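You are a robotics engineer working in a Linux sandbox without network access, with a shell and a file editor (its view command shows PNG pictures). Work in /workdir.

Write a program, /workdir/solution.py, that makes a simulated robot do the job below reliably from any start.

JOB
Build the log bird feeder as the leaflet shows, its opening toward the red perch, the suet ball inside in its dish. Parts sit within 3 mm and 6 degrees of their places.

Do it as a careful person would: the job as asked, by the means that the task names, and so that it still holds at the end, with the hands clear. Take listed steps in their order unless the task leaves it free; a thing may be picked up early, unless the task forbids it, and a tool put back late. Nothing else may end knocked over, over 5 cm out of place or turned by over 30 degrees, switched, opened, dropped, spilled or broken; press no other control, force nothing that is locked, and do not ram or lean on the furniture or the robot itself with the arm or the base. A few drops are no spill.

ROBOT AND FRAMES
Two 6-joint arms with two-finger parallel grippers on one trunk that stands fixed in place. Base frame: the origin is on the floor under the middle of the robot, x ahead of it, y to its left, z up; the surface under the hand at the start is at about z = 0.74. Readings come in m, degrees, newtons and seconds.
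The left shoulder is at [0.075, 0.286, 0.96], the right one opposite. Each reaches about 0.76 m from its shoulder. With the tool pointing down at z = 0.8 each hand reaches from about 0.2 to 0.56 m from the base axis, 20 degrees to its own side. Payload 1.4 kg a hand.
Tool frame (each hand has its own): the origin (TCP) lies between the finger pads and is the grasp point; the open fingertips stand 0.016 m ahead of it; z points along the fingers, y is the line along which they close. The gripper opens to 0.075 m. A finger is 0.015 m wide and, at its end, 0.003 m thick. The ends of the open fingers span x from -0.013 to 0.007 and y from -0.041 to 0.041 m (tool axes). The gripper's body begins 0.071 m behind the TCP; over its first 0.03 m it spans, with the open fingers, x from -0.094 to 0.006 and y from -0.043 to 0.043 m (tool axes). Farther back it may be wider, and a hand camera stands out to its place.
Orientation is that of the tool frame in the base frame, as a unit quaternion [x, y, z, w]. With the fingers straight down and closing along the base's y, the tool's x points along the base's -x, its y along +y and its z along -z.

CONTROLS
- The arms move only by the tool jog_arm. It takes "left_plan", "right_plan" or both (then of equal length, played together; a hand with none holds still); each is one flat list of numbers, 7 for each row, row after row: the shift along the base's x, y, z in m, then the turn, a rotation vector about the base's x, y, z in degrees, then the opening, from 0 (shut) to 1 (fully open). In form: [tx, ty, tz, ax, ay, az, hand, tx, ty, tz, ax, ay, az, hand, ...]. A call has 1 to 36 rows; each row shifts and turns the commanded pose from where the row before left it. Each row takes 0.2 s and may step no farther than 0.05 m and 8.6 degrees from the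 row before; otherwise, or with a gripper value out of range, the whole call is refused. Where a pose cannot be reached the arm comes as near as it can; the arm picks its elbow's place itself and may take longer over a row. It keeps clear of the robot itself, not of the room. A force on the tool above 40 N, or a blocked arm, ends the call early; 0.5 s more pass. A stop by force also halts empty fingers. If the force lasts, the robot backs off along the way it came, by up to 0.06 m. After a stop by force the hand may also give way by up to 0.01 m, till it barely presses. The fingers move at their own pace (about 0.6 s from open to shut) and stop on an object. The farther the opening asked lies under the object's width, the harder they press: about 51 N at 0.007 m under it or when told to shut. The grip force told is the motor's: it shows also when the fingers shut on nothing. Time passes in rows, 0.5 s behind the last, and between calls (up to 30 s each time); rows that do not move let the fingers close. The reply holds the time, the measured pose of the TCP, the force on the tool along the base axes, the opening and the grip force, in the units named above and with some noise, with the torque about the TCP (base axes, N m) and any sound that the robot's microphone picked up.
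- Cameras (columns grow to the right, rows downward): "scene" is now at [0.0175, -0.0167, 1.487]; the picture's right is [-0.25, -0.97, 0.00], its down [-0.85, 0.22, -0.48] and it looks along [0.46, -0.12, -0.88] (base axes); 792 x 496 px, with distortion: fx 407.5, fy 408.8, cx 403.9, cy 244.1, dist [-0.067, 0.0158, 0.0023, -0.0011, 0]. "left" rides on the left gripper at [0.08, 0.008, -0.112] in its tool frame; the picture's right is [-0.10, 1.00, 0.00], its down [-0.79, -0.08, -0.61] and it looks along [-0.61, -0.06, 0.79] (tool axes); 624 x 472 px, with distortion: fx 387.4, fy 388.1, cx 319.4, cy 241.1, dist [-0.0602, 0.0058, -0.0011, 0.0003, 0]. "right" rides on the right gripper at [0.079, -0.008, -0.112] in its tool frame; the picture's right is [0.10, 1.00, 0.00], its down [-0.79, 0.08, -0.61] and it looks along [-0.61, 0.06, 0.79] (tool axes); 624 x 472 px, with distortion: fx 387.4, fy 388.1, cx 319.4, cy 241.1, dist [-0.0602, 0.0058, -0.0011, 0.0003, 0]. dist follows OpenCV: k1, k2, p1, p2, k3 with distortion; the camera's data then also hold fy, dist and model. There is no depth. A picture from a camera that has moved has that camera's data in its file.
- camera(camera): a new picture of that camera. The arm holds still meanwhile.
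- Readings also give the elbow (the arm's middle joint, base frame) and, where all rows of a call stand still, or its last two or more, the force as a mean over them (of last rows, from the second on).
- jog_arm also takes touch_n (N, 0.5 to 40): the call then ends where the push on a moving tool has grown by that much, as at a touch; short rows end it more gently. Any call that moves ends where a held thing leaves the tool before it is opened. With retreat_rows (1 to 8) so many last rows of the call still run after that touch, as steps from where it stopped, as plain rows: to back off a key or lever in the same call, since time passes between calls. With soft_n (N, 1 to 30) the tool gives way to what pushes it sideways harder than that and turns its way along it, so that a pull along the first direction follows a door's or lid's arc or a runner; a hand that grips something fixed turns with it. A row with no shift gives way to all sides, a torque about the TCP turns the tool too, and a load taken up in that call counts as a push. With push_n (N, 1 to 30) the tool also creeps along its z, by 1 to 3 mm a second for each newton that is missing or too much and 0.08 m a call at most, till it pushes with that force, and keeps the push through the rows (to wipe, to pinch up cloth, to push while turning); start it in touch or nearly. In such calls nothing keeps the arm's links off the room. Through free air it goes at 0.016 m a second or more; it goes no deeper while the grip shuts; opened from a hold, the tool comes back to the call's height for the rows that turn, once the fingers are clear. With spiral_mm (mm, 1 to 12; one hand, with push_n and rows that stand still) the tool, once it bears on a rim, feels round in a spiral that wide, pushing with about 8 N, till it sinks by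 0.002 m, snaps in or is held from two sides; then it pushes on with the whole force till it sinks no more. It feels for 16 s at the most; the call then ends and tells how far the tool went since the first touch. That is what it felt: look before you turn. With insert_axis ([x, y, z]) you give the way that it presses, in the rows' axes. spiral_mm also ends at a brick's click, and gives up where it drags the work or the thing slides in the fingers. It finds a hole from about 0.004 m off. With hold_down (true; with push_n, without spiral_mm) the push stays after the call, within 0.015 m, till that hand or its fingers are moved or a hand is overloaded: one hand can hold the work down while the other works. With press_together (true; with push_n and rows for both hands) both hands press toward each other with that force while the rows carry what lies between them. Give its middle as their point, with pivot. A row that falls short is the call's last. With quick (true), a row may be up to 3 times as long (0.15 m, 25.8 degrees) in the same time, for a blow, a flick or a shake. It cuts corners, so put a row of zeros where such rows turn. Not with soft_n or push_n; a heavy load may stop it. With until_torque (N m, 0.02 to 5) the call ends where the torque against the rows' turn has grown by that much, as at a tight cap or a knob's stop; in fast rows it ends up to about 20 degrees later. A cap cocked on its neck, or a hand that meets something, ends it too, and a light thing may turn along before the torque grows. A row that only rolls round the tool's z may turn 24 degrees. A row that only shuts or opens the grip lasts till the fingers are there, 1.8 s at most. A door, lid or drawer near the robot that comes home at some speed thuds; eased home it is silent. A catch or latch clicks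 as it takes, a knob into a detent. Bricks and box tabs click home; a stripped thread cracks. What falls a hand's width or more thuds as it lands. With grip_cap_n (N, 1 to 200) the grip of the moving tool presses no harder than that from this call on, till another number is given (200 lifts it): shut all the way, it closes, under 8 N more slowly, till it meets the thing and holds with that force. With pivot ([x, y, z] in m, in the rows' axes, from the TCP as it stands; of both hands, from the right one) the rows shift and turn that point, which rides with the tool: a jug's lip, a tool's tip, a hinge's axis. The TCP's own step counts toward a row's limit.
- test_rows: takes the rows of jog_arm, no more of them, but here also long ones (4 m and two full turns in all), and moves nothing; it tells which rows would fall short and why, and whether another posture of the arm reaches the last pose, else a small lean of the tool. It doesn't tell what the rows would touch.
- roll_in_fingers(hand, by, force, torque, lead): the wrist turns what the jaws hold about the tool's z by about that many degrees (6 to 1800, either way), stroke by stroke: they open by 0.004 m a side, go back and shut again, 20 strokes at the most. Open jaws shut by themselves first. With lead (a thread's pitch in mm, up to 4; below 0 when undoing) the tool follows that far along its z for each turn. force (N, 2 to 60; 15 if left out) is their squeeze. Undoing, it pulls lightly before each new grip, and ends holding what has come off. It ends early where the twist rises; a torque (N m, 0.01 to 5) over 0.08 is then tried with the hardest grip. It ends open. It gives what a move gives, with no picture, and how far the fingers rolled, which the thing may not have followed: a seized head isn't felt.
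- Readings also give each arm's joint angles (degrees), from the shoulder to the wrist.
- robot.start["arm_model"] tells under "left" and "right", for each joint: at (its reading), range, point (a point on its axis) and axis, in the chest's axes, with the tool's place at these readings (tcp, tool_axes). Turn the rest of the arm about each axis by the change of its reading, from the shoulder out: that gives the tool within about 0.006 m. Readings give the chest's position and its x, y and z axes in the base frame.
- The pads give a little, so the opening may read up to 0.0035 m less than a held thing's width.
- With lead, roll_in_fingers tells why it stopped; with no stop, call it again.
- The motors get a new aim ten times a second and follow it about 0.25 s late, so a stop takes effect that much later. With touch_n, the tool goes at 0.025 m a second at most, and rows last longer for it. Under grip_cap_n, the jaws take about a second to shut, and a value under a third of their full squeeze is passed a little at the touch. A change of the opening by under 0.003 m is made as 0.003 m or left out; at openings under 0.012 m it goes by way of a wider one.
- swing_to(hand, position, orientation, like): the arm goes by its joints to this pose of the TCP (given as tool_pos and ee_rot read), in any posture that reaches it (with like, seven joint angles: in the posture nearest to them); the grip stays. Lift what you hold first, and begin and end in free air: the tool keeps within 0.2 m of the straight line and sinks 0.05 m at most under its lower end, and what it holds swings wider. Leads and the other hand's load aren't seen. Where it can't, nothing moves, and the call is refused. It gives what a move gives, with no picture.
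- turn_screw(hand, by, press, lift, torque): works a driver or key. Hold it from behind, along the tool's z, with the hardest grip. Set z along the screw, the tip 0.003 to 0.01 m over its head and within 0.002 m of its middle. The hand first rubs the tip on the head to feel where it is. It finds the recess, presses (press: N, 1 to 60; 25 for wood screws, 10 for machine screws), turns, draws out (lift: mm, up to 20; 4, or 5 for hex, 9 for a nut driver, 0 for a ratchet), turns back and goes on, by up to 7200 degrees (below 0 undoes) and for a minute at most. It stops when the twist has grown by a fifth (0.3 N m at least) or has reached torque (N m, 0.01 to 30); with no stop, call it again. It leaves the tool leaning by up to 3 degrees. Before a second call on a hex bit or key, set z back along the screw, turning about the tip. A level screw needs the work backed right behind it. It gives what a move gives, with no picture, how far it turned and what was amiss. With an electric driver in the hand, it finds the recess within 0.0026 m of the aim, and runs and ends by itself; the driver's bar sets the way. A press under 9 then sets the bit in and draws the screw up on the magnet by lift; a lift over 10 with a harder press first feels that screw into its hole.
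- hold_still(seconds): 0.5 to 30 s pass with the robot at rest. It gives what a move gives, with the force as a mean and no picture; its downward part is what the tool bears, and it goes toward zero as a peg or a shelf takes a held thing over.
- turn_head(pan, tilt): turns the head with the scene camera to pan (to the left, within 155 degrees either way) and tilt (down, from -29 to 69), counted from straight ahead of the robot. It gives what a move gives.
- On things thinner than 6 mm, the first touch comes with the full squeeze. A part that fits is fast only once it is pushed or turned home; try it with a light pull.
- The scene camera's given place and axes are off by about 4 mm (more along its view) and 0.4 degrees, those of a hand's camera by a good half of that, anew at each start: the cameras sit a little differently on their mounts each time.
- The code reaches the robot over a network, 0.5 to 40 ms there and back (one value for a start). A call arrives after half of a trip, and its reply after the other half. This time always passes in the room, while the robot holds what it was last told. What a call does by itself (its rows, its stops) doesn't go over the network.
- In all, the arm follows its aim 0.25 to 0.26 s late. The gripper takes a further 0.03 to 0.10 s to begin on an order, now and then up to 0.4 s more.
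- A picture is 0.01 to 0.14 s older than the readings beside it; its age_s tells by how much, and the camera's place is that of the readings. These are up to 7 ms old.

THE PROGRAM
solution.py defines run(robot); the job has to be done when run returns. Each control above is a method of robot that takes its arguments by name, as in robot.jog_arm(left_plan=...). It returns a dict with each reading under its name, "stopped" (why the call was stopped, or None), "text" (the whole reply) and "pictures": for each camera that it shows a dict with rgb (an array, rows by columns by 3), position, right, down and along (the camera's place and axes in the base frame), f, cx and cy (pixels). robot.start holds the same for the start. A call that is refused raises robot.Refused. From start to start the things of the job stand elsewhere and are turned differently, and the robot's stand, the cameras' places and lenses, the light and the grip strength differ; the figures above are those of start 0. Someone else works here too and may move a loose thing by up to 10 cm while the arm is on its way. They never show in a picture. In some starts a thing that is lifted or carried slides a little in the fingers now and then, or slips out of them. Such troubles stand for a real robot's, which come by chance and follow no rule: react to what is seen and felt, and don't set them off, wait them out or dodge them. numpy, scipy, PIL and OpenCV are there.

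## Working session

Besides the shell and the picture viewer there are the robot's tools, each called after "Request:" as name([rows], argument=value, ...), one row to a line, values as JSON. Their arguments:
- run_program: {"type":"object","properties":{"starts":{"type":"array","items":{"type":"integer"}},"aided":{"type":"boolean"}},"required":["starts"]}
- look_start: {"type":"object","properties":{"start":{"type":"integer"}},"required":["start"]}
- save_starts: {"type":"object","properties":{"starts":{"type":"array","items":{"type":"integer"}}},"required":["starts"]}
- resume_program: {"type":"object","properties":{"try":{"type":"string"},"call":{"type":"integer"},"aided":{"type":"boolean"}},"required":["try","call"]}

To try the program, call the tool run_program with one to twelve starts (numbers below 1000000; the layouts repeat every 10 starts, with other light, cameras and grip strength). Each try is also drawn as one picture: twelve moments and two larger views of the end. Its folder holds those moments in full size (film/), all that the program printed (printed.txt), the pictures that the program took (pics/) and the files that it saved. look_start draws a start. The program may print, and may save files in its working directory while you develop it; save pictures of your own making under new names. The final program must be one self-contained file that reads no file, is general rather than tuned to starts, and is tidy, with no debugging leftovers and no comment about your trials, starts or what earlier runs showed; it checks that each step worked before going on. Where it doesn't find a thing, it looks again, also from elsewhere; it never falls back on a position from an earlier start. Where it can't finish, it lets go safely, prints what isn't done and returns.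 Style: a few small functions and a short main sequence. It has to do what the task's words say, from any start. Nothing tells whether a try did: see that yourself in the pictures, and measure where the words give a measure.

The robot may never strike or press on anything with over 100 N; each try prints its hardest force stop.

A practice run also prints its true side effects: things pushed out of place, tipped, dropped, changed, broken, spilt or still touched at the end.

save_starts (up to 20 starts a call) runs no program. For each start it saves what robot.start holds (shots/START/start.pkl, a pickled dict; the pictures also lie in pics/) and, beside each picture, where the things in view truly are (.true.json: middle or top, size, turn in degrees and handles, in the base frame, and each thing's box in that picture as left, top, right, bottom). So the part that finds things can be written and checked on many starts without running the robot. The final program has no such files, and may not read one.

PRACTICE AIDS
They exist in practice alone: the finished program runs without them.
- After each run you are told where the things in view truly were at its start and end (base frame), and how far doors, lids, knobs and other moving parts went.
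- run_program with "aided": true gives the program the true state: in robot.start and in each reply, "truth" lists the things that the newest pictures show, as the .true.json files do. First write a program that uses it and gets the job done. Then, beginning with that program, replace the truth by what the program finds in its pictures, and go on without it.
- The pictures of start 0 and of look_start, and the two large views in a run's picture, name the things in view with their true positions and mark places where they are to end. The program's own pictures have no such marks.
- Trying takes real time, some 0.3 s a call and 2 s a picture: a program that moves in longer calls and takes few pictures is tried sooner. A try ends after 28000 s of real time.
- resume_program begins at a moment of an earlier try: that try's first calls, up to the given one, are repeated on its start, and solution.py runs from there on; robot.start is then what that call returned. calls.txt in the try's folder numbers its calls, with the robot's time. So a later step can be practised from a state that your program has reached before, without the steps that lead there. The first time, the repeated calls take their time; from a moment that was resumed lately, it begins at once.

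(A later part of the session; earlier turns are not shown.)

Request:
run_program(starts=[2000,4000,4001,4002,4003,4004,4005,4006,4007,4008,4009,4010], aided=false)

```text
start 2000: the program ran to its end; ended at 1459 s after 746 calls; force stops 0; side effects: none; picture: runs/027_start2000/film.png
truly, at the start (base frame, m): pale cross log middle [0.647, -0.247, 0.756], turned -61.0 degrees; pale cross log middle [0.335, -0.08, 0.756], turned 2.0 degrees; pale cross log middle [0.389, 0.029, 0.756], turned -17.0 degrees; pale cross log middle [0.503, 0.221, 0.756], turned 2.0 degrees; long log middle [0.504, -0.393, 0.756], turned 11.0 degrees; long log middle [0.246, -0.298, 0.756], turned -100.0 degrees; long log middle [0.384, -0.454, 0.756], turned -6.0 degrees; corner stub middle [0.496, -0.58, 0.756], turned 37.0 degrees; corner stub middle [0.41, -0.555, 0.756], turned 118.0 degrees; pale gable middle [0.571, 0.071, 0.764], turned -81.0 degrees; pale gable middle [0.675, 0.045, 0.764], turned -91.0 degrees; dark ridge beam middle [0.525, -0.502, 0.762], turned 0.0 degrees; shingle roof panel middle [0.352, 0.196, 0.75], turned -78.0 degrees; shingle roof panel middle [0.554, -0.671, 0.75], turned -178.0 degrees; red bell turret middle [0.724, -0.537, 0.773], turned 122.0 degrees; green feed dish middle [0.65, -0.097, 0.75], turned -168.0 degrees
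truly, at the end (base frame, m): pale cross log middle [0.505, -0.135, 0.789], turned 0.0 degrees; pale cross log middle [0.506, -0.265, 0.789], turned 0.0 degrees; pale cross log middle [0.507, -0.266, 0.825], turned 0.0 degrees; pale cross log middle [0.506, -0.136, 0.825], turned 0.0 degrees; long log middle [0.551, -0.201, 0.843], turned 90.0 degrees; long log middle [0.461, -0.201, 0.843], turned 90.0 degrees; long log middle [0.551, -0.201, 0.807], turned 90.0 degrees; corner stub middle [0.461, -0.135, 0.807], turned -90.0 degrees; pale gable middle [0.506, -0.136, 0.869], turned 0.0 degrees; pale gable middle [0.507, -0.266, 0.869], turned 0.0 degrees; dark ridge beam middle [0.506, -0.201, 0.9], turned 91.0 degrees; shingle roof panel middle [0.561, -0.201, 0.882], turned 91.0 degrees; shingle roof panel middle [0.452, -0.202, 0.882], turned -89.0 degrees; red bell turret middle [0.506, -0.202, 0.941], turned -179.0 degrees
Trouble: the long is not where it was
Trouble: the right arm cannot get there
Trouble: the turret is not where it was
Trouble: the turret is not where it was

start 4000: the program ran to its end; ended at 1385 s after 681 calls; force stops 0; side effects: none; picture: runs/027_start4000/film.png
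truly, at the start (base frame, m): pale cross log middle [0.647, -0.247, 0.756], turned -61.0 degrees; pale cross log middle [0.335, -0.08, 0.756], turned 2.0 degrees; pale cross log middle [0.389, 0.029, 0.756], turned -17.0 degrees; pale cross log middle [0.503, 0.221, 0.756], turned 2.0 degrees; long log middle [0.504, -0.393, 0.756], turned 11.0 degrees; long log middle [0.246, -0.298, 0.756], turned -100.0 degrees; long log middle [0.384, -0.454, 0.756], turned -6.0 degrees; corner stub middle [0.496, -0.58, 0.756], turned 37.0 degrees; corner stub middle [0.41, -0.555, 0.756], turned 118.0 degrees; pale gable middle [0.571, 0.071, 0.764], turned -81.0 degrees; pale gable middle [0.675, 0.045, 0.764], turned -91.0 degrees; dark ridge beam middle [0.525, -0.502, 0.762], turned 0.0 degrees; shingle roof panel middle [0.352, 0.196, 0.75], turned -78.0 degrees; shingle roof panel middle [0.554, -0.671, 0.75], turned -178.0 degrees; red bell turret middle [0.724, -0.537, 0.773], turned 122.0 degrees; green feed dish middle [0.65, -0.097, 0.75], turned -168.0 degrees
truly, at the end (base frame, m): pale cross log middle [0.505, -0.135, 0.789], turned 0.0 degrees; pale cross log middle [0.505, -0.135, 0.825], turned 0.0 degrees; pale cross log middle [0.505, -0.265, 0.825], turned 0.0 degrees; pale cross log middle [0.505, -0.265, 0.789], turned -180.0 degrees; long log middle [0.55, -0.2, 0.807], turned 90.0 degrees; long log middle [0.551, -0.2, 0.843], turned 90.0 degrees; long log middle [0.46, -0.2, 0.843], turned -90.0 degrees; corner stub middle [0.46, -0.265, 0.807], turned 90.0 degrees; corner stub middle [0.46, -0.135, 0.807], turned -90.0 degrees; pale gable middle [0.505, -0.135, 0.869], turned 0.0 degrees; pale gable middle [0.506, -0.265, 0.869], turned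 0.0 degrees; dark ridge beam middle [0.506, -0.199, 0.9], turned 90.0 degrees; shingle roof panel middle [0.56, -0.2, 0.882], turned 91.0 degrees; shingle roof panel middle [0.451, -0.201, 0.882], turned -89.0 degrees; red bell turret middle [0.506, -0.199, 0.941], turned -178.0 degrees
Trouble: the dish is not where it was
Trouble: the cross has slipped out of the fingers
Trouble: the long has slipped out of the fingers

start 4001: the program ran to its end; ended at 1246 s after 618 calls; force stops 0; side effects: none; picture: runs/027_start4001/film.png
truly, at the start (base frame, m): pale cross log middle [0.47, -0.042, 0.756], turned -6.0 degrees; pale cross log middle [0.467, 0.004, 0.756], turned 0.0 degrees; pale cross log middle [0.341, 0.066, 0.756], turned -17.0 degrees; pale cross log middle [0.494, 0.082, 0.756], turned -32.0 degrees; long log middle [0.486, -0.356, 0.756], turned 1.0 degrees; long log middle [0.497, -0.395, 0.756], turned 2.0 degrees; long log middle [0.439, -0.437, 0.756], turned 179.0 degrees; corner stub middle [0.399, -0.546, 0.756], turned -52.0 degrees; corner stub middle [0.662, -0.576, 0.756], turned 163.0 degrees; pale gable middle [0.616, 0.089, 0.764], turned -93.0 degrees; pale gable middle [0.752, 0.127, 0.764], turned -6.0 degrees; dark ridge beam middle [0.453, -0.48, 0.762], turned 3.0 degrees; shingle roof panel middle [0.548, 0.268, 0.75], turned 153.0 degrees; shingle roof panel middle [0.572, -0.682, 0.75], turned -165.0 degrees; red bell turret middle [0.649, -0.329, 0.773], turned -79.0 degrees; green feed dish middle [0.655, -0.034, 0.75], turned -78.0 degrees
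truly, at the end (base frame, m): pale cross log middle [0.505, -0.265, 0.789], turned 0.0 degrees; pale cross log middle [0.505, -0.264, 0.825], turned 1.0 degrees; pale cross log middle [0.505, -0.134, 0.825], turned 0.0 degrees; pale cross log middle [0.505, -0.134, 0.789], turned 0.0 degrees; long log middle [0.55, -0.199, 0.807], turned 90.0 degrees; long log middle [0.461, -0.199, 0.843], turned 90.0 degrees; long log middle [0.551, -0.198, 0.843], turned 90.0 degrees; corner stub middle [0.46, -0.135, 0.807], turned 90.0 degrees; corner stub middle [0.46, -0.265, 0.807], turned -86.0 degrees; pale gable middle [0.506, -0.263, 0.869], turned 0.0 degrees; pale gable middle [0.506, -0.133, 0.869], turned 0.0 degrees; dark ridge beam middle [0.506, -0.197, 0.9], turned -90.0 degrees; shingle roof panel middle [0.561, -0.198, 0.882], turned 90.0 degrees; shingle roof panel middle [0.451, -0.197, 0.882], turned -90.0 degrees; red bell turret middle [0.506, -0.198, 0.941], turned -180.0 degrees
Trouble: the cross is not where it was

start 4002: the program ran to its end; ended at 1143 s after 602 calls; force stops 0; side effects: none; picture: runs/027_start4002/film.png
truly, at the start (base frame, m): pale cross log middle [0.362, -0.058, 0.756], turned -109.0 degrees; pale cross log middle [0.453, 0.165, 0.756], turned 8.0 degrees; pale cross log middle [0.402, 0.546, 0.756], turned -14.0 degrees; pale cross log middle [0.267, 0.232, 0.756], turned 133.0 degrees; long log middle [0.537, -0.148, 0.756], turned 1.0 degrees; long log middle [0.525, -0.186, 0.756], turned -2.0 degrees; long log middle [0.466, -0.54, 0.756], turned -171.0 degrees; corner stub middle [0.246, -0.252, 0.756], turned 153.0 degrees; corner stub middle [0.263, -0.1, 0.756], turned 90.0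 degrees; pale gable middle [0.589, 0.303, 0.764], turned -96.0 degrees; pale gable middle [0.501, 0.307, 0.764], turned 124.0 degrees; dark ridge beam middle [0.543, -0.247, 0.762], turned 6.0 degrees; shingle roof panel middle [0.513, 0.434, 0.75], turned 0.0 degrees; shingle roof panel middle [0.464, -0.428, 0.75], turned -173.0 degrees; red bell turret middle [0.708, -0.268, 0.773], turned -37.0 degrees; green feed dish middle [0.622, 0.167, 0.75], turned 100.0 degrees
truly, at the end (base frame, m): pale cross log middle [0.505, -0.065, 0.789], turned 180.0 degrees; pale cross log middle [0.507, 0.066, 0.825], turned -1.0 degrees; pale cross log middle [0.506, 0.065, 0.789], turned 0.0 degrees; pale cross log middle [0.505, -0.064, 0.825], turned -1.0 degrees; corner stub middle [0.459, -0.064, 0.807], turned 90.0 degrees; corner stub middle [0.461, 0.066, 0.807], turned 89.0 degrees; pale gable middle [0.503, -0.065, 0.869], turned 179.0 degrees; pale gable middle [0.505, 0.065, 0.869], turned 178.0 degrees; dark ridge beam middle [0.504, 0.0, 0.9], turned 89.0 degrees; shingle roof panel middle [0.559, -0.001, 0.882], turned 89.0 degrees; shingle roof panel middle [0.45, 0.001, 0.882], turned -91.0 degrees; red bell turret middle [0.503, -0.001, 0.941], turned -91.0 degrees; green feed dish middle [0.505, 0.001, 0.772], turned 150.0 degrees

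start 4003: the program ran to its end; ended at 1440 s after 724 calls; force stops 0; side effects: none; picture: runs/027_start4003/film.png
truly, at the start (base frame, m): pale cross log middle [0.315, -0.173, 0.756], turned -144.0 degrees; pale cross log middle [0.503, -0.04, 0.756], turned -6.0 degrees; pale cross log middle [0.45, 0.055, 0.756], turned -14.0 degrees; pale cross log middle [0.465, 0.105, 0.756], turned 0.0 degrees; long log middle [0.317, -0.46, 0.756], turned 6.0 degrees; long log middle [0.514, -0.382, 0.756], turned 12.0 degrees; long log middle [0.691, -0.562, 0.756], turned 108.0 degrees; corner stub middle [0.404, -0.54, 0.756], turned -8.0 degrees; corner stub middle [0.541, -0.607, 0.756], turned -142.0 degrees; pale gable middle [0.601, 0.304, 0.764], turned 0.0 degrees; pale gable middle [0.637, 0.043, 0.764], turned 153.0 degrees; dark ridge beam middle [0.515, -0.5, 0.762], turned 0.0 degrees; shingle roof panel middle [0.502, 0.2, 0.75], turned 11.0 degrees; shingle roof panel middle [0.382, -0.668, 0.75], turned 149.0 degrees; red bell turret middle [0.309, -0.336, 0.773], turned 141.0 degrees; green feed dish middle [0.642, -0.221, 0.75], turned 154.0 degrees
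truly, at the end (base frame, m): pale cross log middle [0.505, -0.136, 0.789], turned 180.0 degrees; pale cross log middle [0.504, -0.266, 0.789], turned 0.0 degrees; pale cross log middle [0.504, -0.265, 0.825], turned 0.0 degrees; pale cross log middle [0.505, -0.136, 0.825], turned 0.0 degrees; long log middle [0.55, -0.201, 0.843], turned -90.0 degrees; long log middle [0.549, -0.201, 0.807], turned 90.0 degrees; long log middle [0.46, -0.201, 0.843], turned -90.0 degrees; corner stub middle [0.46, -0.135, 0.807], turned 90.0 degrees; pale gable middle [0.504, -0.136, 0.869], turned 0.0 degrees; pale gable middle [0.506, -0.266, 0.869], turned 0.0 degrees; dark ridge beam middle [0.505, -0.201, 0.9], turned 91.0 degrees; shingle roof panel middle [0.56, -0.201, 0.882], turned 91.0 degrees; shingle roof panel middle [0.45, -0.201, 0.882], turned -89.0 degrees; red bell turret middle [0.505, -0.2, 0.941], turned 91.0 degrees
Trouble: the gable has slipped out of the fingers
Trouble: the gable has slipped out of the fingers
Trouble: the ridge has slipped out of the fingers

start 4004: the program ran to its end; ended at 1437 s after 716 calls; force stops 0; side effects: none; picture: runs/027_start4004/film.png
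truly, at the start (base frame, m): pale cross log middle [0.436, -0.011, 0.756], turned 26.0 degrees; pale cross log middle [0.405, 0.115, 0.756], turned 4.0 degrees; pale cross log middle [0.44, 0.064, 0.756], turned 1.0 degrees; pale cross log middle [0.707, 0.138, 0.756], turned -6.0 degrees; long log middle [0.521, -0.351, 0.756], turned 11.0 degrees; long log middle [0.5, -0.407, 0.756], turned 0.0 degrees; long log middle [0.476, -0.452, 0.756], turned -6.0 degrees; corner stub middle [0.46, -0.518, 0.756], turned 97.0 degrees; corner stub middle [0.54, -0.559, 0.756], turned 167.0 degrees; pale gable middle [0.598, -0.001, 0.764], turned -115.0 degrees; pale gable middle [0.549, 0.328, 0.764], turned 21.0 degrees; dark ridge beam middle [0.718, -0.449, 0.762], turned 6.0 degrees; shingle roof panel middle [0.52, 0.235, 0.75], turned 0.0 degrees; shingle roof panel middle [0.606, -0.66, 0.75], turned -170.0 degrees; red bell turret middle [0.632, -0.171, 0.773], turned -116.0 degrees; green feed dish middle [0.368, -0.139, 0.75], turned 14.0 degrees
truly, at the end (base frame, m): pale cross log middle [0.505, -0.135, 0.789], turned 0.0 degrees; pale cross log middle [0.506, -0.136, 0.825], turned 0.0 degrees; pale cross log middle [0.506, -0.265, 0.789], turned 0.0 degrees; pale cross log middle [0.506, -0.265, 0.825], turned -180.0 degrees; long log middle [0.461, -0.201, 0.843], turned 90.0 degrees; long log middle [0.551, -0.201, 0.843], turned 90.0 degrees; long log middle [0.551, -0.201, 0.807], turned 90.0 degrees; corner stub middle [0.46, -0.135, 0.807], turned 90.0 degrees; pale gable middle [0.506, -0.136, 0.869], turned 180.0 degrees; pale gable middle [0.506, -0.266, 0.869], turned 180.0 degrees; dark ridge beam middle [0.506, -0.2, 0.9], turned 90.0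 degrees; shingle roof panel middle [0.561, -0.202, 0.882], turned 90.0 degrees; shingle roof panel middle [0.451, -0.2, 0.882], turned -90.0 degrees; red bell turret middle [0.505, -0.2, 0.941], turned 180.0 degrees
Trouble: the stub is not where it was
Trouble: the cross has slipped out of the fingers
Trouble: the cross has slipped out of the fingers

start 4005: the program ran to its end; ended at 1283 s after 643 calls; force stops 0; side effects: none; picture: runs/027_start4005/film.png
truly, at the start (base frame, m): pale cross log middle [0.477, -0.091, 0.756], turned 7.0 degrees; pale cross log middle [0.429, -0.012, 0.756], turned -2.0 degrees; pale cross log middle [0.487, 0.107, 0.756], turned -178.0 degrees; pale cross log middle [0.445, 0.052, 0.756], turned 11.0 degrees; long log middle [0.463, -0.396, 0.756], turned -2.0 degrees; long log middle [0.506, -0.44, 0.756], turned -2.0 degrees; long log middle [0.541, -0.49, 0.756], turned 0.0 degrees; corner stub middle [0.664, -0.687, 0.756], turned 47.0 degrees; corner stub middle [0.657, -0.329, 0.756], turned 44.0 degrees; pale gable middle [0.577, -0.004, 0.764], turned -92.0 degrees; pale gable middle [0.676, -0.037, 0.764], turned 85.0 degrees; dark ridge beam middle [0.474, -0.549, 0.762], turned 2.0 degrees; shingle roof panel middle [0.535, 0.231, 0.75], turned -20.0 degrees; shingle roof panel middle [0.421, -0.706, 0.75], turned -51.0 degrees; red bell turret middle [0.608, -0.618, 0.773], turned -34.0 degrees; green feed dish middle [0.351, -0.21, 0.75], turned 88.0 degrees
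truly, at the end (base frame, m): pale cross log middle [0.505, -0.314, 0.825], turned -180.0 degrees; pale cross log middle [0.505, -0.315, 0.789], turned 0.0 degrees; pale cross log middle [0.505, -0.184, 0.825], turned -180.0 degrees; pale cross log middle [0.504, -0.185, 0.789], turned 0.0 degrees; long log middle [0.55, -0.249, 0.843], turned -90.0 degrees; long log middle [0.549, -0.25, 0.807], turned 90.0 degrees; long log middle [0.46, -0.249, 0.843], turned 90.0 degrees; corner stub middle [0.459, -0.185, 0.807], turned 91.0 degrees; pale gable middle [0.505, -0.184, 0.869], turned 180.0 degrees; pale gable middle [0.505, -0.314, 0.869], turned 0.0 degrees; dark ridge beam middle [0.505, -0.249, 0.9], turned -91.0 degrees; shingle roof panel middle [0.56, -0.25, 0.882], turned 90.0 degrees; shingle roof panel middle [0.45, -0.248, 0.882], turned -90.0 degrees; red bell turret middle [0.505, -0.249, 0.941], turned -1.0 degrees
Trouble: the cross has slipped out of the fingers

start 4006: the program ran to its end; ended at 1192 s after 602 calls; force stops 0; side effects: none; picture: runs/027_start4006/film.png
truly, at the start (base frame, m): pale cross log middle [0.398, -0.106, 0.756], turned 176.0 degrees; pale cross log middle [0.429, -0.059, 0.756], turned -7.0 degrees; pale cross log middle [0.256, -0.023, 0.756], turned -2.0 degrees; pale cross log middle [0.464, 0.014, 0.756], turned -159.0 degrees; long log middle [0.314, -0.576, 0.756], turned 100.0 degrees; long log middle [0.475, -0.462, 0.756], turned -2.0 degrees; long log middle [0.5, -0.5, 0.756], turned -1.0 degrees; corner stub middle [0.519, -0.579, 0.756], turned 19.0 degrees; corner stub middle [0.652, -0.433, 0.756], turned -58.0 degrees; pale gable middle [0.588, -0.011, 0.764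], turned -91.0 degrees; pale gable middle [0.753, 0.006, 0.764], turned 1.0 degrees; dark ridge beam middle [0.522, -0.534, 0.762], turned 0.0 degrees; shingle roof panel middle [0.444, 0.222, 0.75], turned 147.0 degrees; shingle roof panel middle [0.545, -0.694, 0.75], turned -173.0 degrees; red bell turret middle [0.659, -0.495, 0.773], turned 74.0 degrees; green feed dish middle [0.649, -0.145, 0.75], turned -15.0 degrees
truly, at the end (base frame, m): pale cross log middle [0.505, -0.185, 0.789], turned 180.0 degrees; pale cross log middle [0.505, -0.315, 0.789], turned 0.0 degrees; pale cross log middle [0.504, -0.185, 0.825], turned 179.0 degrees; pale cross log middle [0.505, -0.315, 0.825], turned 180.0 degrees; long log middle [0.55, -0.251, 0.807], turned -90.0 degrees; long log middle [0.55, -0.25, 0.843], turned 90.0 degrees; long log middle [0.46, -0.249, 0.843], turned -90.0 degrees; corner stub middle [0.46, -0.185, 0.807], turned 90.0 degrees; pale gable middle [0.505, -0.185, 0.869], turned 0.0 degrees; pale gable middle [0.506, -0.315, 0.869], turned 0.0 degrees; dark ridge beam middle [0.505, -0.249, 0.9], turned 91.0 degrees; shingle roof panel middle [0.56, -0.25, 0.882], turned 90.0 degrees; shingle roof panel middle [0.45, -0.25, 0.882], turned -90.0 degrees; red bell turret middle [0.505, -0.249, 0.941], turned 89.0 degrees

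start 4007: the program ran to its end; ended at 1193 s after 600 calls; force stops 0; side effects: none; picture: runs/027_start4007/film.png
truly, at the start (base frame, m): pale cross log middle [0.464, -0.038, 0.756], turned 176.0 degrees; pale cross log middle [0.453, 0.005, 0.756], turned 4.0 degrees; pale cross log middle [0.376, 0.06, 0.756], turned -10.0 degrees; pale cross log middle [0.521, 0.115, 0.756], turned -2.0 degrees; long log middle [0.509, -0.355, 0.756], turned 178.0 degrees; long log middle [0.298, -0.435, 0.756], turned -108.0 degrees; long log middle [0.442, -0.431, 0.756], turned -24.0 degrees; corner stub middle [0.593, -0.44, 0.756], turned -176.0 degrees; corner stub middle [0.412, -0.584, 0.756], turned -164.0 degrees; pale gable middle [0.773, 0.122, 0.764], turned 121.0 degrees; pale gable middle [0.663, 0.114, 0.764], turned -75.0 degrees; dark ridge beam middle [0.517, -0.509, 0.762], turned 4.0 degrees; shingle roof panel middle [0.481, 0.258, 0.75], turned 22.0 degrees; shingle roof panel middle [0.564, -0.693, 0.75], turned 161.0 degrees; red bell turret middle [0.656, -0.191, 0.773], turned 168.0 degrees; green feed dish middle [0.66, -0.03, 0.75], turned 108.0 degrees
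truly, at the end (base frame, m): pale cross log middle [0.504, -0.135, 0.789], turned 180.0 degrees; pale cross log middle [0.505, -0.265, 0.789], turned 0.0 degrees; pale cross log middle [0.504, -0.135, 0.825], turned 0.0 degrees; pale cross log middle [0.505, -0.265, 0.825], turned 0.0 degrees; long log middle [0.55, -0.2, 0.843], turned -90.0 degrees; long log middle [0.55, -0.2, 0.807], turned -90.0 degrees; long log middle [0.46, -0.2, 0.843], turned 90.0 degrees; corner stub middle [0.459, -0.135, 0.807], turned -90.0 degrees; pale gable middle [0.505, -0.264, 0.869], turned -180.0 degrees; pale gable middle [0.504, -0.134, 0.869], turned 0.0 degrees; dark ridge beam middle [0.504, -0.198, 0.9], turned 90.0 degrees; shingle roof panel middle [0.559, -0.2, 0.882], turned 90.0 degrees; shingle roof panel middle [0.45, -0.199, 0.882], turned -90.0 degrees; red bell turret middle [0.504, -0.198, 0.941], turned -180.0 degrees

start 4008: the program ran to its end; ended at 1274 s after 686 calls; force stops 0; side effects: none; picture: runs/027_start4008/film.png
truly, at the start (base frame, m): pale cross log middle [0.393, 0.007, 0.756], turned 0.0 degrees; pale cross log middle [0.465, 0.055, 0.756], turned -2.0 degrees; pale cross log middle [0.454, 0.107, 0.756], turned 6.0 degrees; pale cross log middle [0.408, 0.175, 0.756], turned -9.0 degrees; long log middle [0.655, -0.263, 0.756], turned 79.0 degrees; long log middle [0.465, -0.322, 0.756], turned -14.0 degrees; long log middle [0.53, -0.388, 0.756], turned -6.0 degrees; corner stub middle [0.45, -0.534, 0.756], turned -136.0 degrees; corner stub middle [0.328, -0.336, 0.756], turned 92.0 degrees; pale gable middle [0.594, 0.14, 0.764], turned -97.0 degrees; pale gable middle [0.739, 0.219, 0.764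], turned -91.0 degrees; dark ridge beam middle [0.536, -0.445, 0.762], turned -2.0 degrees; shingle roof panel middle [0.47, 0.321, 0.75], turned 8.0 degrees; shingle roof panel middle [0.66, -0.627, 0.75], turned 171.0 degrees; red bell turret middle [0.527, -0.504, 0.773], turned -43.0 degrees; green feed dish middle [0.609, 0.016, 0.75], turned 72.0 degrees
truly, at the end (base frame, m): pale cross log middle [0.504, -0.085, 0.789], turned 0.0 degrees; pale cross log middle [0.505, -0.215, 0.789], turned 0.0 degrees; pale cross log middle [0.505, -0.085, 0.825], turned 1.0 degrees; pale cross log middle [0.505, -0.215, 0.825], turned 1.0 degrees; long log middle [0.46, -0.149, 0.843], turned -90.0 degrees; long log middle [0.549, -0.15, 0.807], turned -90.0 degrees; long log middle [0.55, -0.149, 0.843], turned 90.0 degrees; corner stub middle [0.459, -0.085, 0.807], turned -90.0 degrees; corner stub middle [0.459, -0.215, 0.807], turned 90.0 degrees; pale gable middle [0.506, -0.084, 0.869], turned 0.0 degrees; pale gable middle [0.506, -0.214, 0.869], turned 0.0 degrees; dark ridge beam middle [0.505, -0.148, 0.9], turned 90.0 degrees; shingle roof panel middle [0.56, -0.15, 0.882], turned 90.0 degrees; shingle roof panel middle [0.451, -0.148, 0.882], turned -90.0 degrees; red bell turret middle [0.505, -0.148, 0.941], turned -1.0 degrees

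start 4009: the program ran to its end; ended at 1214 s after 622 calls; force stops 0; side effects: none; picture: runs/027_start4009/film.png
truly, at the start (base frame, m): pale cross log middle [0.43, 0.004, 0.756], turned 1.0 degrees; pale cross log middle [0.351, -0.097, 0.756], turned -66.0 degrees; pale cross log middle [0.445, 0.11, 0.756], turned -3.0 degrees; pale cross log middle [0.404, 0.165, 0.756], turned -9.0 degrees; long log middle [0.438, -0.307, 0.756], turned -2.0 degrees; long log middle [0.41, -0.523, 0.756], turned -126.0 degrees; long log middle [0.542, -0.398, 0.756], turned -10.0 degrees; corner stub middle [0.559, -0.503, 0.756], turned -176.0 degrees; corner stub middle [0.658, -0.264, 0.756], turned 57.0 degrees; pale gable middle [0.471, 0.045, 0.764], turned 177.0 degrees; pale gable middle [0.632, 0.151, 0.764], turned 2.0 degrees; dark ridge beam middle [0.519, -0.346, 0.762], turned -2.0 degrees; shingle roof panel middle [0.496, 0.32, 0.75], turned -39.0 degrees; shingle roof panel middle [0.735, -0.604, 0.75], turned -144.0 degrees; red bell turret middle [0.635, -0.115, 0.773], turned -99.0 degrees; green feed dish middle [0.658, 0.013, 0.75], turned -102.0 degrees
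truly, at the end (base frame, m): pale cross log middle [0.506, -0.215, 0.825], turned 0.0 degrees; pale cross log middle [0.505, -0.085, 0.789], turned 180.0 degrees; pale cross log middle [0.505, -0.216, 0.789], turned 0.0 degrees; pale cross log middle [0.506, -0.086, 0.825], turned 0.0 degrees; long log middle [0.552, -0.15, 0.843], turned -90.0 degrees; long log middle [0.55, -0.151, 0.807], turned -90.0 degrees; long log middle [0.461, -0.15, 0.843], turned 90.0 degrees; corner stub middle [0.46, -0.085, 0.807], turned -90.0 degrees; pale gable middle [0.506, -0.085, 0.869], turned -180.0 degrees; pale gable middle [0.507, -0.215, 0.869], turned -180.0 degrees; dark ridge beam middle [0.506, -0.149, 0.9], turned -89.0 degrees; shingle roof panel middle [0.561, -0.149, 0.882], turned 91.0 degrees; shingle roof panel middle [0.452, -0.15, 0.882], turned -89.0 degrees; red bell turret middle [0.506, -0.149, 0.941], turned -180.0 degrees

start 4010: the program ran to its end; ended at 1332 s after 679 calls; force stops 0; side effects: none; picture: runs/027_start4010/film.png
truly, at the start (base frame, m): pale cross log middle [0.647, -0.247, 0.756], turned -61.0 degrees; pale cross log middle [0.335, -0.08, 0.756], turned 2.0 degrees; pale cross log middle [0.389, 0.029, 0.756], turned -17.0 degrees; pale cross log middle [0.503, 0.221, 0.756], turned 2.0 degrees; long log middle [0.504, -0.393, 0.756], turned 11.0 degrees; long log middle [0.246, -0.298, 0.756], turned -100.0 degrees; long log middle [0.384, -0.454, 0.756], turned -6.0 degrees; corner stub middle [0.496, -0.58, 0.756], turned 37.0 degrees; corner stub middle [0.41, -0.555, 0.756], turned 118.0 degrees; pale gable middle [0.571, 0.071, 0.764], turned -81.0 degrees; pale gable middle [0.675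, 0.045, 0.764], turned -91.0 degrees; dark ridge beam middle [0.525, -0.502, 0.762], turned 0.0 degrees; shingle roof panel middle [0.352, 0.196, 0.75], turned -78.0 degrees; shingle roof panel middle [0.554, -0.671, 0.75], turned -178.0 degrees; red bell turret middle [0.724, -0.537, 0.773], turned 122.0 degrees; green feed dish middle [0.65, -0.097, 0.75], turned -168.0 degrees
truly, at the end (base frame, m): pale cross log middle [0.505, -0.135, 0.789], turned 0.0 degrees; pale cross log middle [0.506, -0.135, 0.825], turned 0.0 degrees; pale cross log middle [0.506, -0.265, 0.825], turned 0.0 degrees; pale cross log middle [0.505, -0.265, 0.789], turned 180.0 degrees; long log middle [0.551, -0.2, 0.807], turned 90.0 degrees; long log middle [0.461, -0.199, 0.843], turned 90.0 degrees; long log middle [0.551, -0.199, 0.843], turned -90.0 degrees; corner stub middle [0.46, -0.265, 0.807], turned 90.0 degrees; corner stub middle [0.461, -0.135, 0.807], turned -90.0 degrees; pale gable middle [0.506, -0.134, 0.869], turned 0.0 degrees; pale gable middle [0.507, -0.264, 0.869], turned 0.0 degrees; dark ridge beam middle [0.507, -0.199, 0.9], turned 90.0 degrees; shingle roof panel middle [0.561, -0.199, 0.882], turned 90.0 degrees; shingle roof panel middle [0.452, -0.198, 0.882], turned -90.0 degrees; red bell turret middle [0.507, -0.2, 0.941], turned -90.0 degrees
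Trouble: the ball is not where it was
```

View /workdir/runs/027_start4001/film.png

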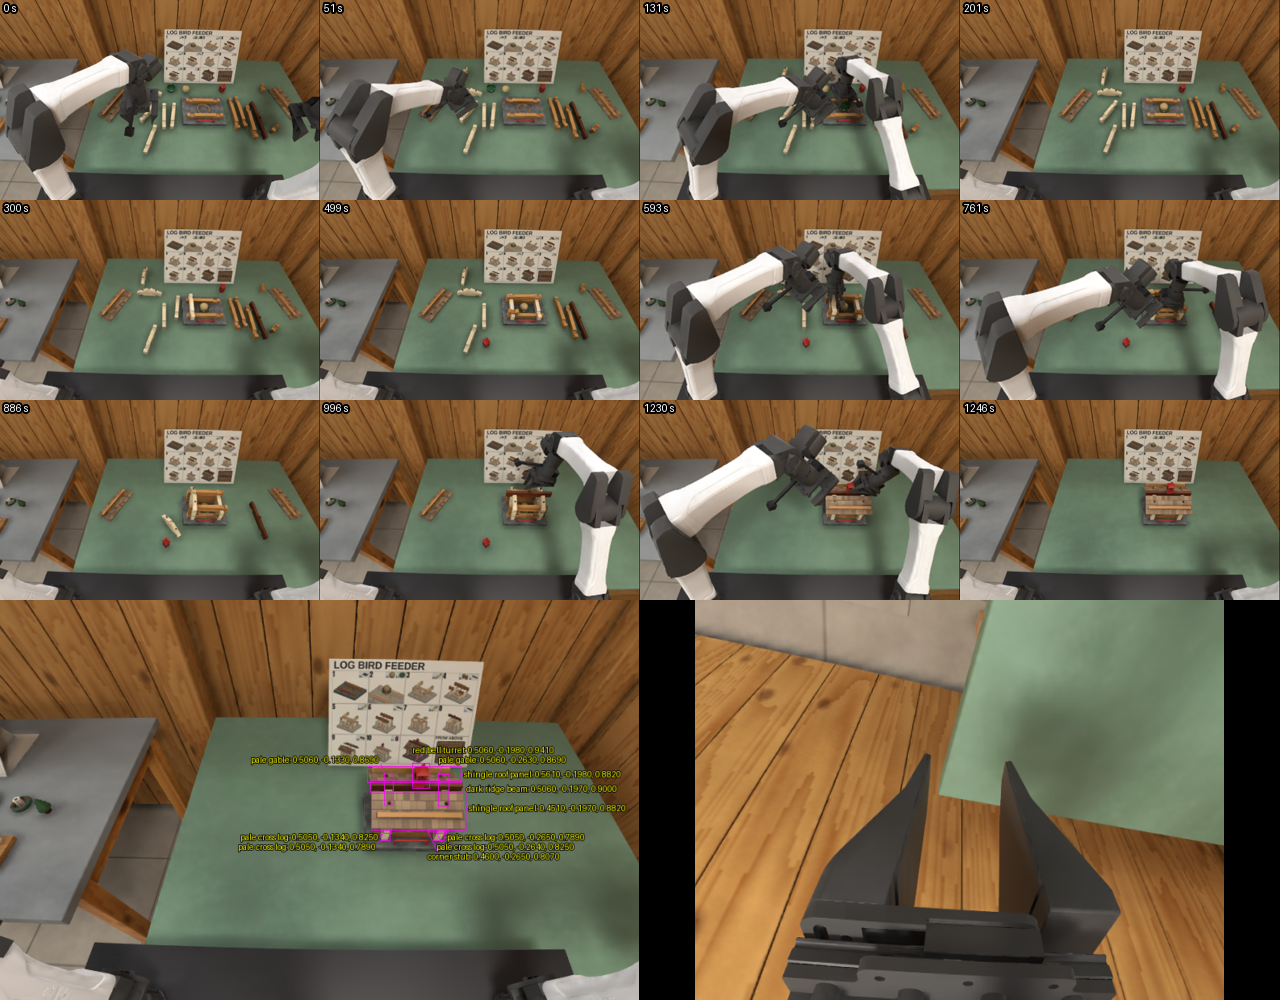

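```bash
cd /workdir/dev; export OMP_NUM_THREADS=1; cp -r ../src ../bak/src027; cat drift.py; python drift.py 27_4001 27_4007 27_4008 27_4003; df -h /workdir | tail -1
```

```text
from replay import *
import re
from multiprocessing import Pool
def one(name):
    R=Run(name); L=open(R.d+'/out.txt').read().split('\n'); out=[name]
    for i,l in enumerate(L):
        if 'CHECK' in l:
            n=int(re.match(r'\[(\d+)',l).group(1))
            if n not in R.states: continue
            m=max(s for s in R.states if s<n); bb=R.state(m); arm=bb.holder; part=arm.held; step=bb.due
            bb.look(arm,bb.other(arm),at=None); rel=(apply(inverse(bb.base.world),part.middle)-apply(step.seat,part.shape.middle))*1e3
            b=R.state(n); parts=[t for t in b.things if t.parent is b.base]
            for p in parts:
                if p.kind not in('ball','dish'): p.prior=p.prior[0],spread([2,2,0.15],[0.6,0.2,0.7])
            arms=[[a for a in b.arms if a.side==s][0] for s in R.cams(n)]
            b.look(*arms)
            order=[*b.seated.values()]+[p for p in parts if p not in b.seated.values()]
            d=[(apply(p.local,p.shape.middle)-apply(p.prior[0],p.shape.middle))[1]*1e3 for p in order[2:]]
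            out.append(f'{step.kind:6} {arm.side[0]} rel x{rel[1]:5.1f} y{-rel[0]:5.1f} z{rel[2]:4.1f} F{arm.force.round(0)} | '+' '.join(f'{x:4.1f}' for x in d))
    return '\n'.join(out)
with Pool(4) as p:
    for o in p.map(one,sys.argv[1:]): print(o)
27_4001
dish   r rel x -1.9 y -0.7 z 1.5 F[-4. -1.  3.] | 
ball   r rel x -1.6 y  1.3 z 7.2 F[0. 0. 2.] | 
cross  l rel x -0.3 y  0.3 z 2.6 F[-0. -0.  2.] | -0.7
cross  r rel x -0.5 y  0.3 z 2.7 F[ 0. -0.  1.] | -0.2 -0.7
long   r rel x  0.4 y  0.4 z 3.6 F[0. 0. 1.] |  0.1 -0.6  0.1
stub   r rel x -0.8 y -0.7 z 3.2 F[-0. -1.  2.] |  0.0 -0.6  0.2 -0.5
stub   r rel x  0.0 y  0.0 z 1.3 F[-1.  0.  1.] |  0.2 -0.1  0.7 -0.5  0.4
cross  r rel x  1.1 y  0.9 z 4.2 F[-2. -0.  1.] |  0.3 -0.3  0.6  0.0 -0.9  0.7
cross  r rel x -0.5 y  0.2 z 0.1 F[-0. -1.  2.] |  0.3 -0.1  0.5 -0.1 -1.0  0.6 -0.3
long   r rel x -0.9 y  0.4 z 0.5 F[-7. -1.  1.] |  0.2  0.1  0.8 -0.4 -1.4 -0.1 -0.2  0.4
long   r rel x -1.3 y -0.5 z 0.8 F[2. 1. 0.] |  0.4 -0.3  0.2 -0.2 -0.9 -0.9 -0.8 -0.1 -0.7
gable  l rel x  0.8 y  1.0 z 3.9 F[ 0. -1.  2.] | -0.0  0.2  0.4  0.1  0.8 -1.0 -0.2  0.4  0.1  0.7
gable  r rel x -0.3 y -0.4 z 2.3 F[0. 0. 1.] |  0.2  0.2 -0.3 -0.3 -0.2 -0.7 -0.5 -0.1 -0.1  0.3  0.3
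ridge  r rel x -0.6 y -0.5 z 0.1 F[1. 0. 1.] |  0.3 -0.0 -0.0 -0.3 -1.1 -0.6 -0.6  0.0 -0.1  0.4 -0.3  0.5
roof   r rel x  1.7 y -1.4 z 2.0 F[-1.  1.  3.] | -0.0  0.0  0.4 -0.4  0.0 -0.3 -0.4  0.4 -0.0  0.9  0.7  1.1  0.7
roof   r rel x -0.3 y  0.7 z 1.5 F[-0. -1.  2.] |  0.4 -0.1  0.2  0.2 -0.4 -0.3 -0.3  0.3 -0.1  0.9 -0.2  1.2  0.6  0.3
turret r rel x  0.3 y -0.5 z 0.3 F[ 0. -0.  1.] |  0.1  0.0  0.7 -0.2  0.0 -0.3 -0.4  0.7  0.1  0.5  1.0  0.6  1.6  0.3  0.4
27_4007
dish   r rel x -1.7 y -0.5 z 0.0 F[2. 0. 2.] | 
ball   r rel x -0.2 y  0.4 z 7.7 F[-0.  0.  2.] | 
cross  r rel x  0.2 y -0.5 z 2.2 F[-1.  0.  2.] |  0.3
cross  r rel x  0.0 y -0.2 z 1.0 F[-0.  0.  2.] |  0.2  0.5
long   r rel x  0.6 y -0.6 z 1.8 F[-1. -1.  1.] |  0.5  0.7  0.7
stub   r rel x -2.0 y -1.7 z 3.5 F[6. 1. 9.] | -0.6  0.6  0.0 -1.1
stub   r rel x -0.5 y -0.3 z 3.8 F[-5. -0.  4.] | -0.6  0.5  0.0 -1.0  0.1
cross  r rel x -1.5 y -0.2 z 0.1 F[5. 1. 5.] | -0.3  0.3  0.1 -1.1 -0.1 -1.2
cross  r rel x  0.4 y -1.0 z 2.3 F[-1. -1.  2.] | -0.3  0.4 -0.1 -0.8 -0.2 -1.0  0.7
long   r rel x -0.3 y -0.7 z 3.7 F[ 5. -1.  1.] | -0.1  0.4 -0.0 -1.1 -0.1 -0.9  0.6 -0.1
long   r rel x -0.0 y -0.7 z 2.6 F[-1.  1.  2.] | -0.4  0.4  0.1 -0.6 -0.3 -0.8  0.6 -0.0 -0.2
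gable  l rel x  0.3 y  0.9 z 3.5 F[ 1. -2.  2.] | -0.5  0.6  0.4 -1.0  0.7 -0.6  0.8  0.6  0.4 -0.5
gable  r rel x  0.1 y -1.0 z 0.4 F[-0. -0.  1.] | -0.3  0.4 -0.0 -1.1  0.3 -0.7  0.5  0.1 -0.2 -0.7  0.1
ridge  r rel x  0.2 y -0.5 z 2.5 F[ 6.  2. -1.] | -0.5  0.3  0.3 -0.9 -0.2 -0.3  0.5  0.6  0.0 -0.1  0.4  0.5
roof   r rel x  2.2 y -4.3 z-0.9 F[-1.  0.  1.] | -0.1  0.4  0.2 -0.9  0.2 -0.4  0.5  0.3  0.1 -0.0 -0.2  0.1  0.3
roof   r rel x -1.5 y  1.1 z 2.2 F[-2. -1.  1.] | -0.1  0.7 -0.0 -0.5  0.0 -0.0  0.6 -0.3  0.4 -0.4  0.3  0.2  0.5  0.2
turret r rel x -1.1 y  0.8 z 2.6 F[-4. -0.  0.] | -0.2  0.3  0.1 -1.0  0.0 -0.1 -0.0 -0.0 -0.0 -0.3  0.1  0.1  0.9 -0.4  0.3
27_4008
dish   r rel x -0.2 y  0.5 z 2.1 F[-7. -3.  1.] | 
ball   r rel x  0.0 y -0.6 z 8.5 F[ 0. -1.  2.] | 
cross  r rel x -0.3 y -0.1 z 1.6 F[-0. -1.  2.] | -0.5
cross  r rel x -0.5 y  0.5 z 1.2 F[0. 0. 2.] | -0.6  0.0
long   r rel x -0.6 y  0.4 z 3.7 F[-3. -0.  1.] | -0.5  0.1 -0.5
stub   r rel x -1.1 y  0.4 z 1.1 F[2. 0. 1.] | -0.8  0.1 -0.6 -1.3
stub   r rel x -0.2 y  0.7 z 2.0 F[-2. -1. -0.] | -0.7  0.0 -0.7 -1.2 -0.5
cross  r rel x -1.1 y  0.4 z 1.4 F[-0.  0.  2.] | -0.4 -0.2 -0.5 -1.1 -0.6 -0.7
cross  r rel x  0.2 y  0.2 z 1.6 F[-2. -1.  2.] | -0.5 -0.1 -0.5 -1.4 -0.7 -0.6  0.1
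long   r rel x -0.2 y  0.6 z 3.4 F[ 7.  1. -0.] | -0.4  0.2 -0.6 -1.1 -0.5 -0.6  0.3  0.0
long   r rel x -0.5 y -1.2 z-0.4 F[3. 2. 5.] | -0.1 -0.0 -0.3 -0.9 -0.2 -0.2 -0.0  0.1 -0.4
gable  l rel x  0.3 y  0.3 z 0.5 F[-0.  0.  3.] | -0.6  0.1 -0.4 -1.3 -0.3 -0.4 -0.2  0.3 -0.1  0.5
gable  r rel x  0.2 y -0.2 z 1.8 F[-0.  0.  2.] | -0.2 -0.0 -0.2 -1.0 -1.1 -0.3 -0.1  0.2 -0.0  1.2  0.4
ridge  r rel x  1.2 y -0.3 z 2.5 F[7. 1. 1.] | -0.3  0.2  0.2 -1.0 -1.7 -0.2 -0.2  0.6  0.4  1.0  1.0  0.5
roof   r rel x  0.4 y  0.1 z 1.3 F[-0.  1.  2.] | -0.4  0.0 -0.9 -1.2 -1.9 -0.6 -0.2  0.2  0.2  0.7  0.8 -0.1  0.9
roof   r rel x -0.6 y  1.1 z 2.9 F[-2. -1.  1.] | -0.3 -0.2 -0.3 -0.6 -0.7 -0.2 -0.0  0.4  0.4  0.8 -1.0 -0.4  0.6  0.5
turret r rel x -0.5 y  0.1 z 0.6 F[2. 0. 2.] | -0.4 -0.2 -0.3 -0.6  0.0  0.1  0.0  0.5  0.1  0.3  0.0  0.1  1.3 -0.1  0.3
27_4003
dish   r rel x -0.5 y  0.3 z 3.1 F[-2. -0.  2.] | 
ball   r rel x -0.6 y -0.3 z 8.8 F[-1.  1.  2.] | 
cross  r rel x -0.6 y -0.9 z 3.8 F[0. 1. 3.] |  0.8
cross  r rel x -0.5 y -0.6 z 2.8 F[-1.  0.  1.] |  1.0  0.1
long   r rel x -1.1 y -1.1 z 0.1 F[6. 1. 5.] |  0.4 -0.7 -1.0
stub   r rel x  0.9 y  0.4 z 0.7 F[1. 0. 0.] |  0.2 -0.7 -0.9  0.2
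stub   r rel x -0.3 y  0.0 z 2.3 F[-2. -1.  2.] |  0.3 -0.7 -0.7 -0.0 -0.3
cross  r rel x  0.0 y -0.8 z 1.3 F[-1.  0.  2.] |  0.6 -0.2 -0.5  0.3  0.1  0.0
cross  r rel x -0.6 y -0.5 z 1.4 F[ 0. -1.  1.] |  0.6 -0.0 -0.5  0.1 -0.1  0.2 -0.4
long   r rel x -0.8 y -0.6 z 3.6 F[-0. -1.  1.] |  0.4 -0.3 -0.8 -0.1 -0.2 -0.0 -0.4  0.4
long   r rel x -0.7 y -0.6 z 3.0 F[-1.  0.  2.] |  0.4 -0.3  0.1 -0.3 -0.0  0.1 -0.6  0.4 -0.1
gable  l rel x  1.2 y  0.1 z 4.5 F[ 3. -4.  2.] |  0.1 -1.0 -1.4 -0.5  0.1  0.3 -0.4  0.7  0.1  1.0
gable  r rel x  0.6 y -1.2 z 3.3 F[-0.  0.  2.] | -0.1 -0.2 -2.0 -0.0 -1.4 -0.6 -0.2  0.3  0.1  0.9  0.9
ridge  r rel x -0.2 y  0.3 z 2.7 F[-1.  1.  1.] |  0.5 -0.4 -0.4 -0.2 -0.4 -0.1 -0.4  0.6  0.3  0.9  0.8  1.4
roof   r rel x -1.4 y  0.4 z 3.6 F[1. 0. 2.] |  0.4 -0.4 -0.3 -0.0 -0.4  0.2 -0.3  0.4  0.2 -0.3  0.1 -0.0 -0.0
roof   r rel x -1.6 y -0.5 z 1.5 F[-2. -0.  0.] |  0.6 -0.1 -0.3  0.1 -0.6 -0.3  0.2 -0.1  0.0 -0.2  1.2  0.7  0.8 -0.3
turret r rel x  0.6 y -0.6 z 4.3 F[-0.  0.  1.] |  0.5 -0.6  0.1  0.5  0.0 -0.1 -0.0  0.4  0.5 -0.1  0.9  0.5  0.8 -0.4  0.4
/dev/vda        252G   16G   66G  20% /
```

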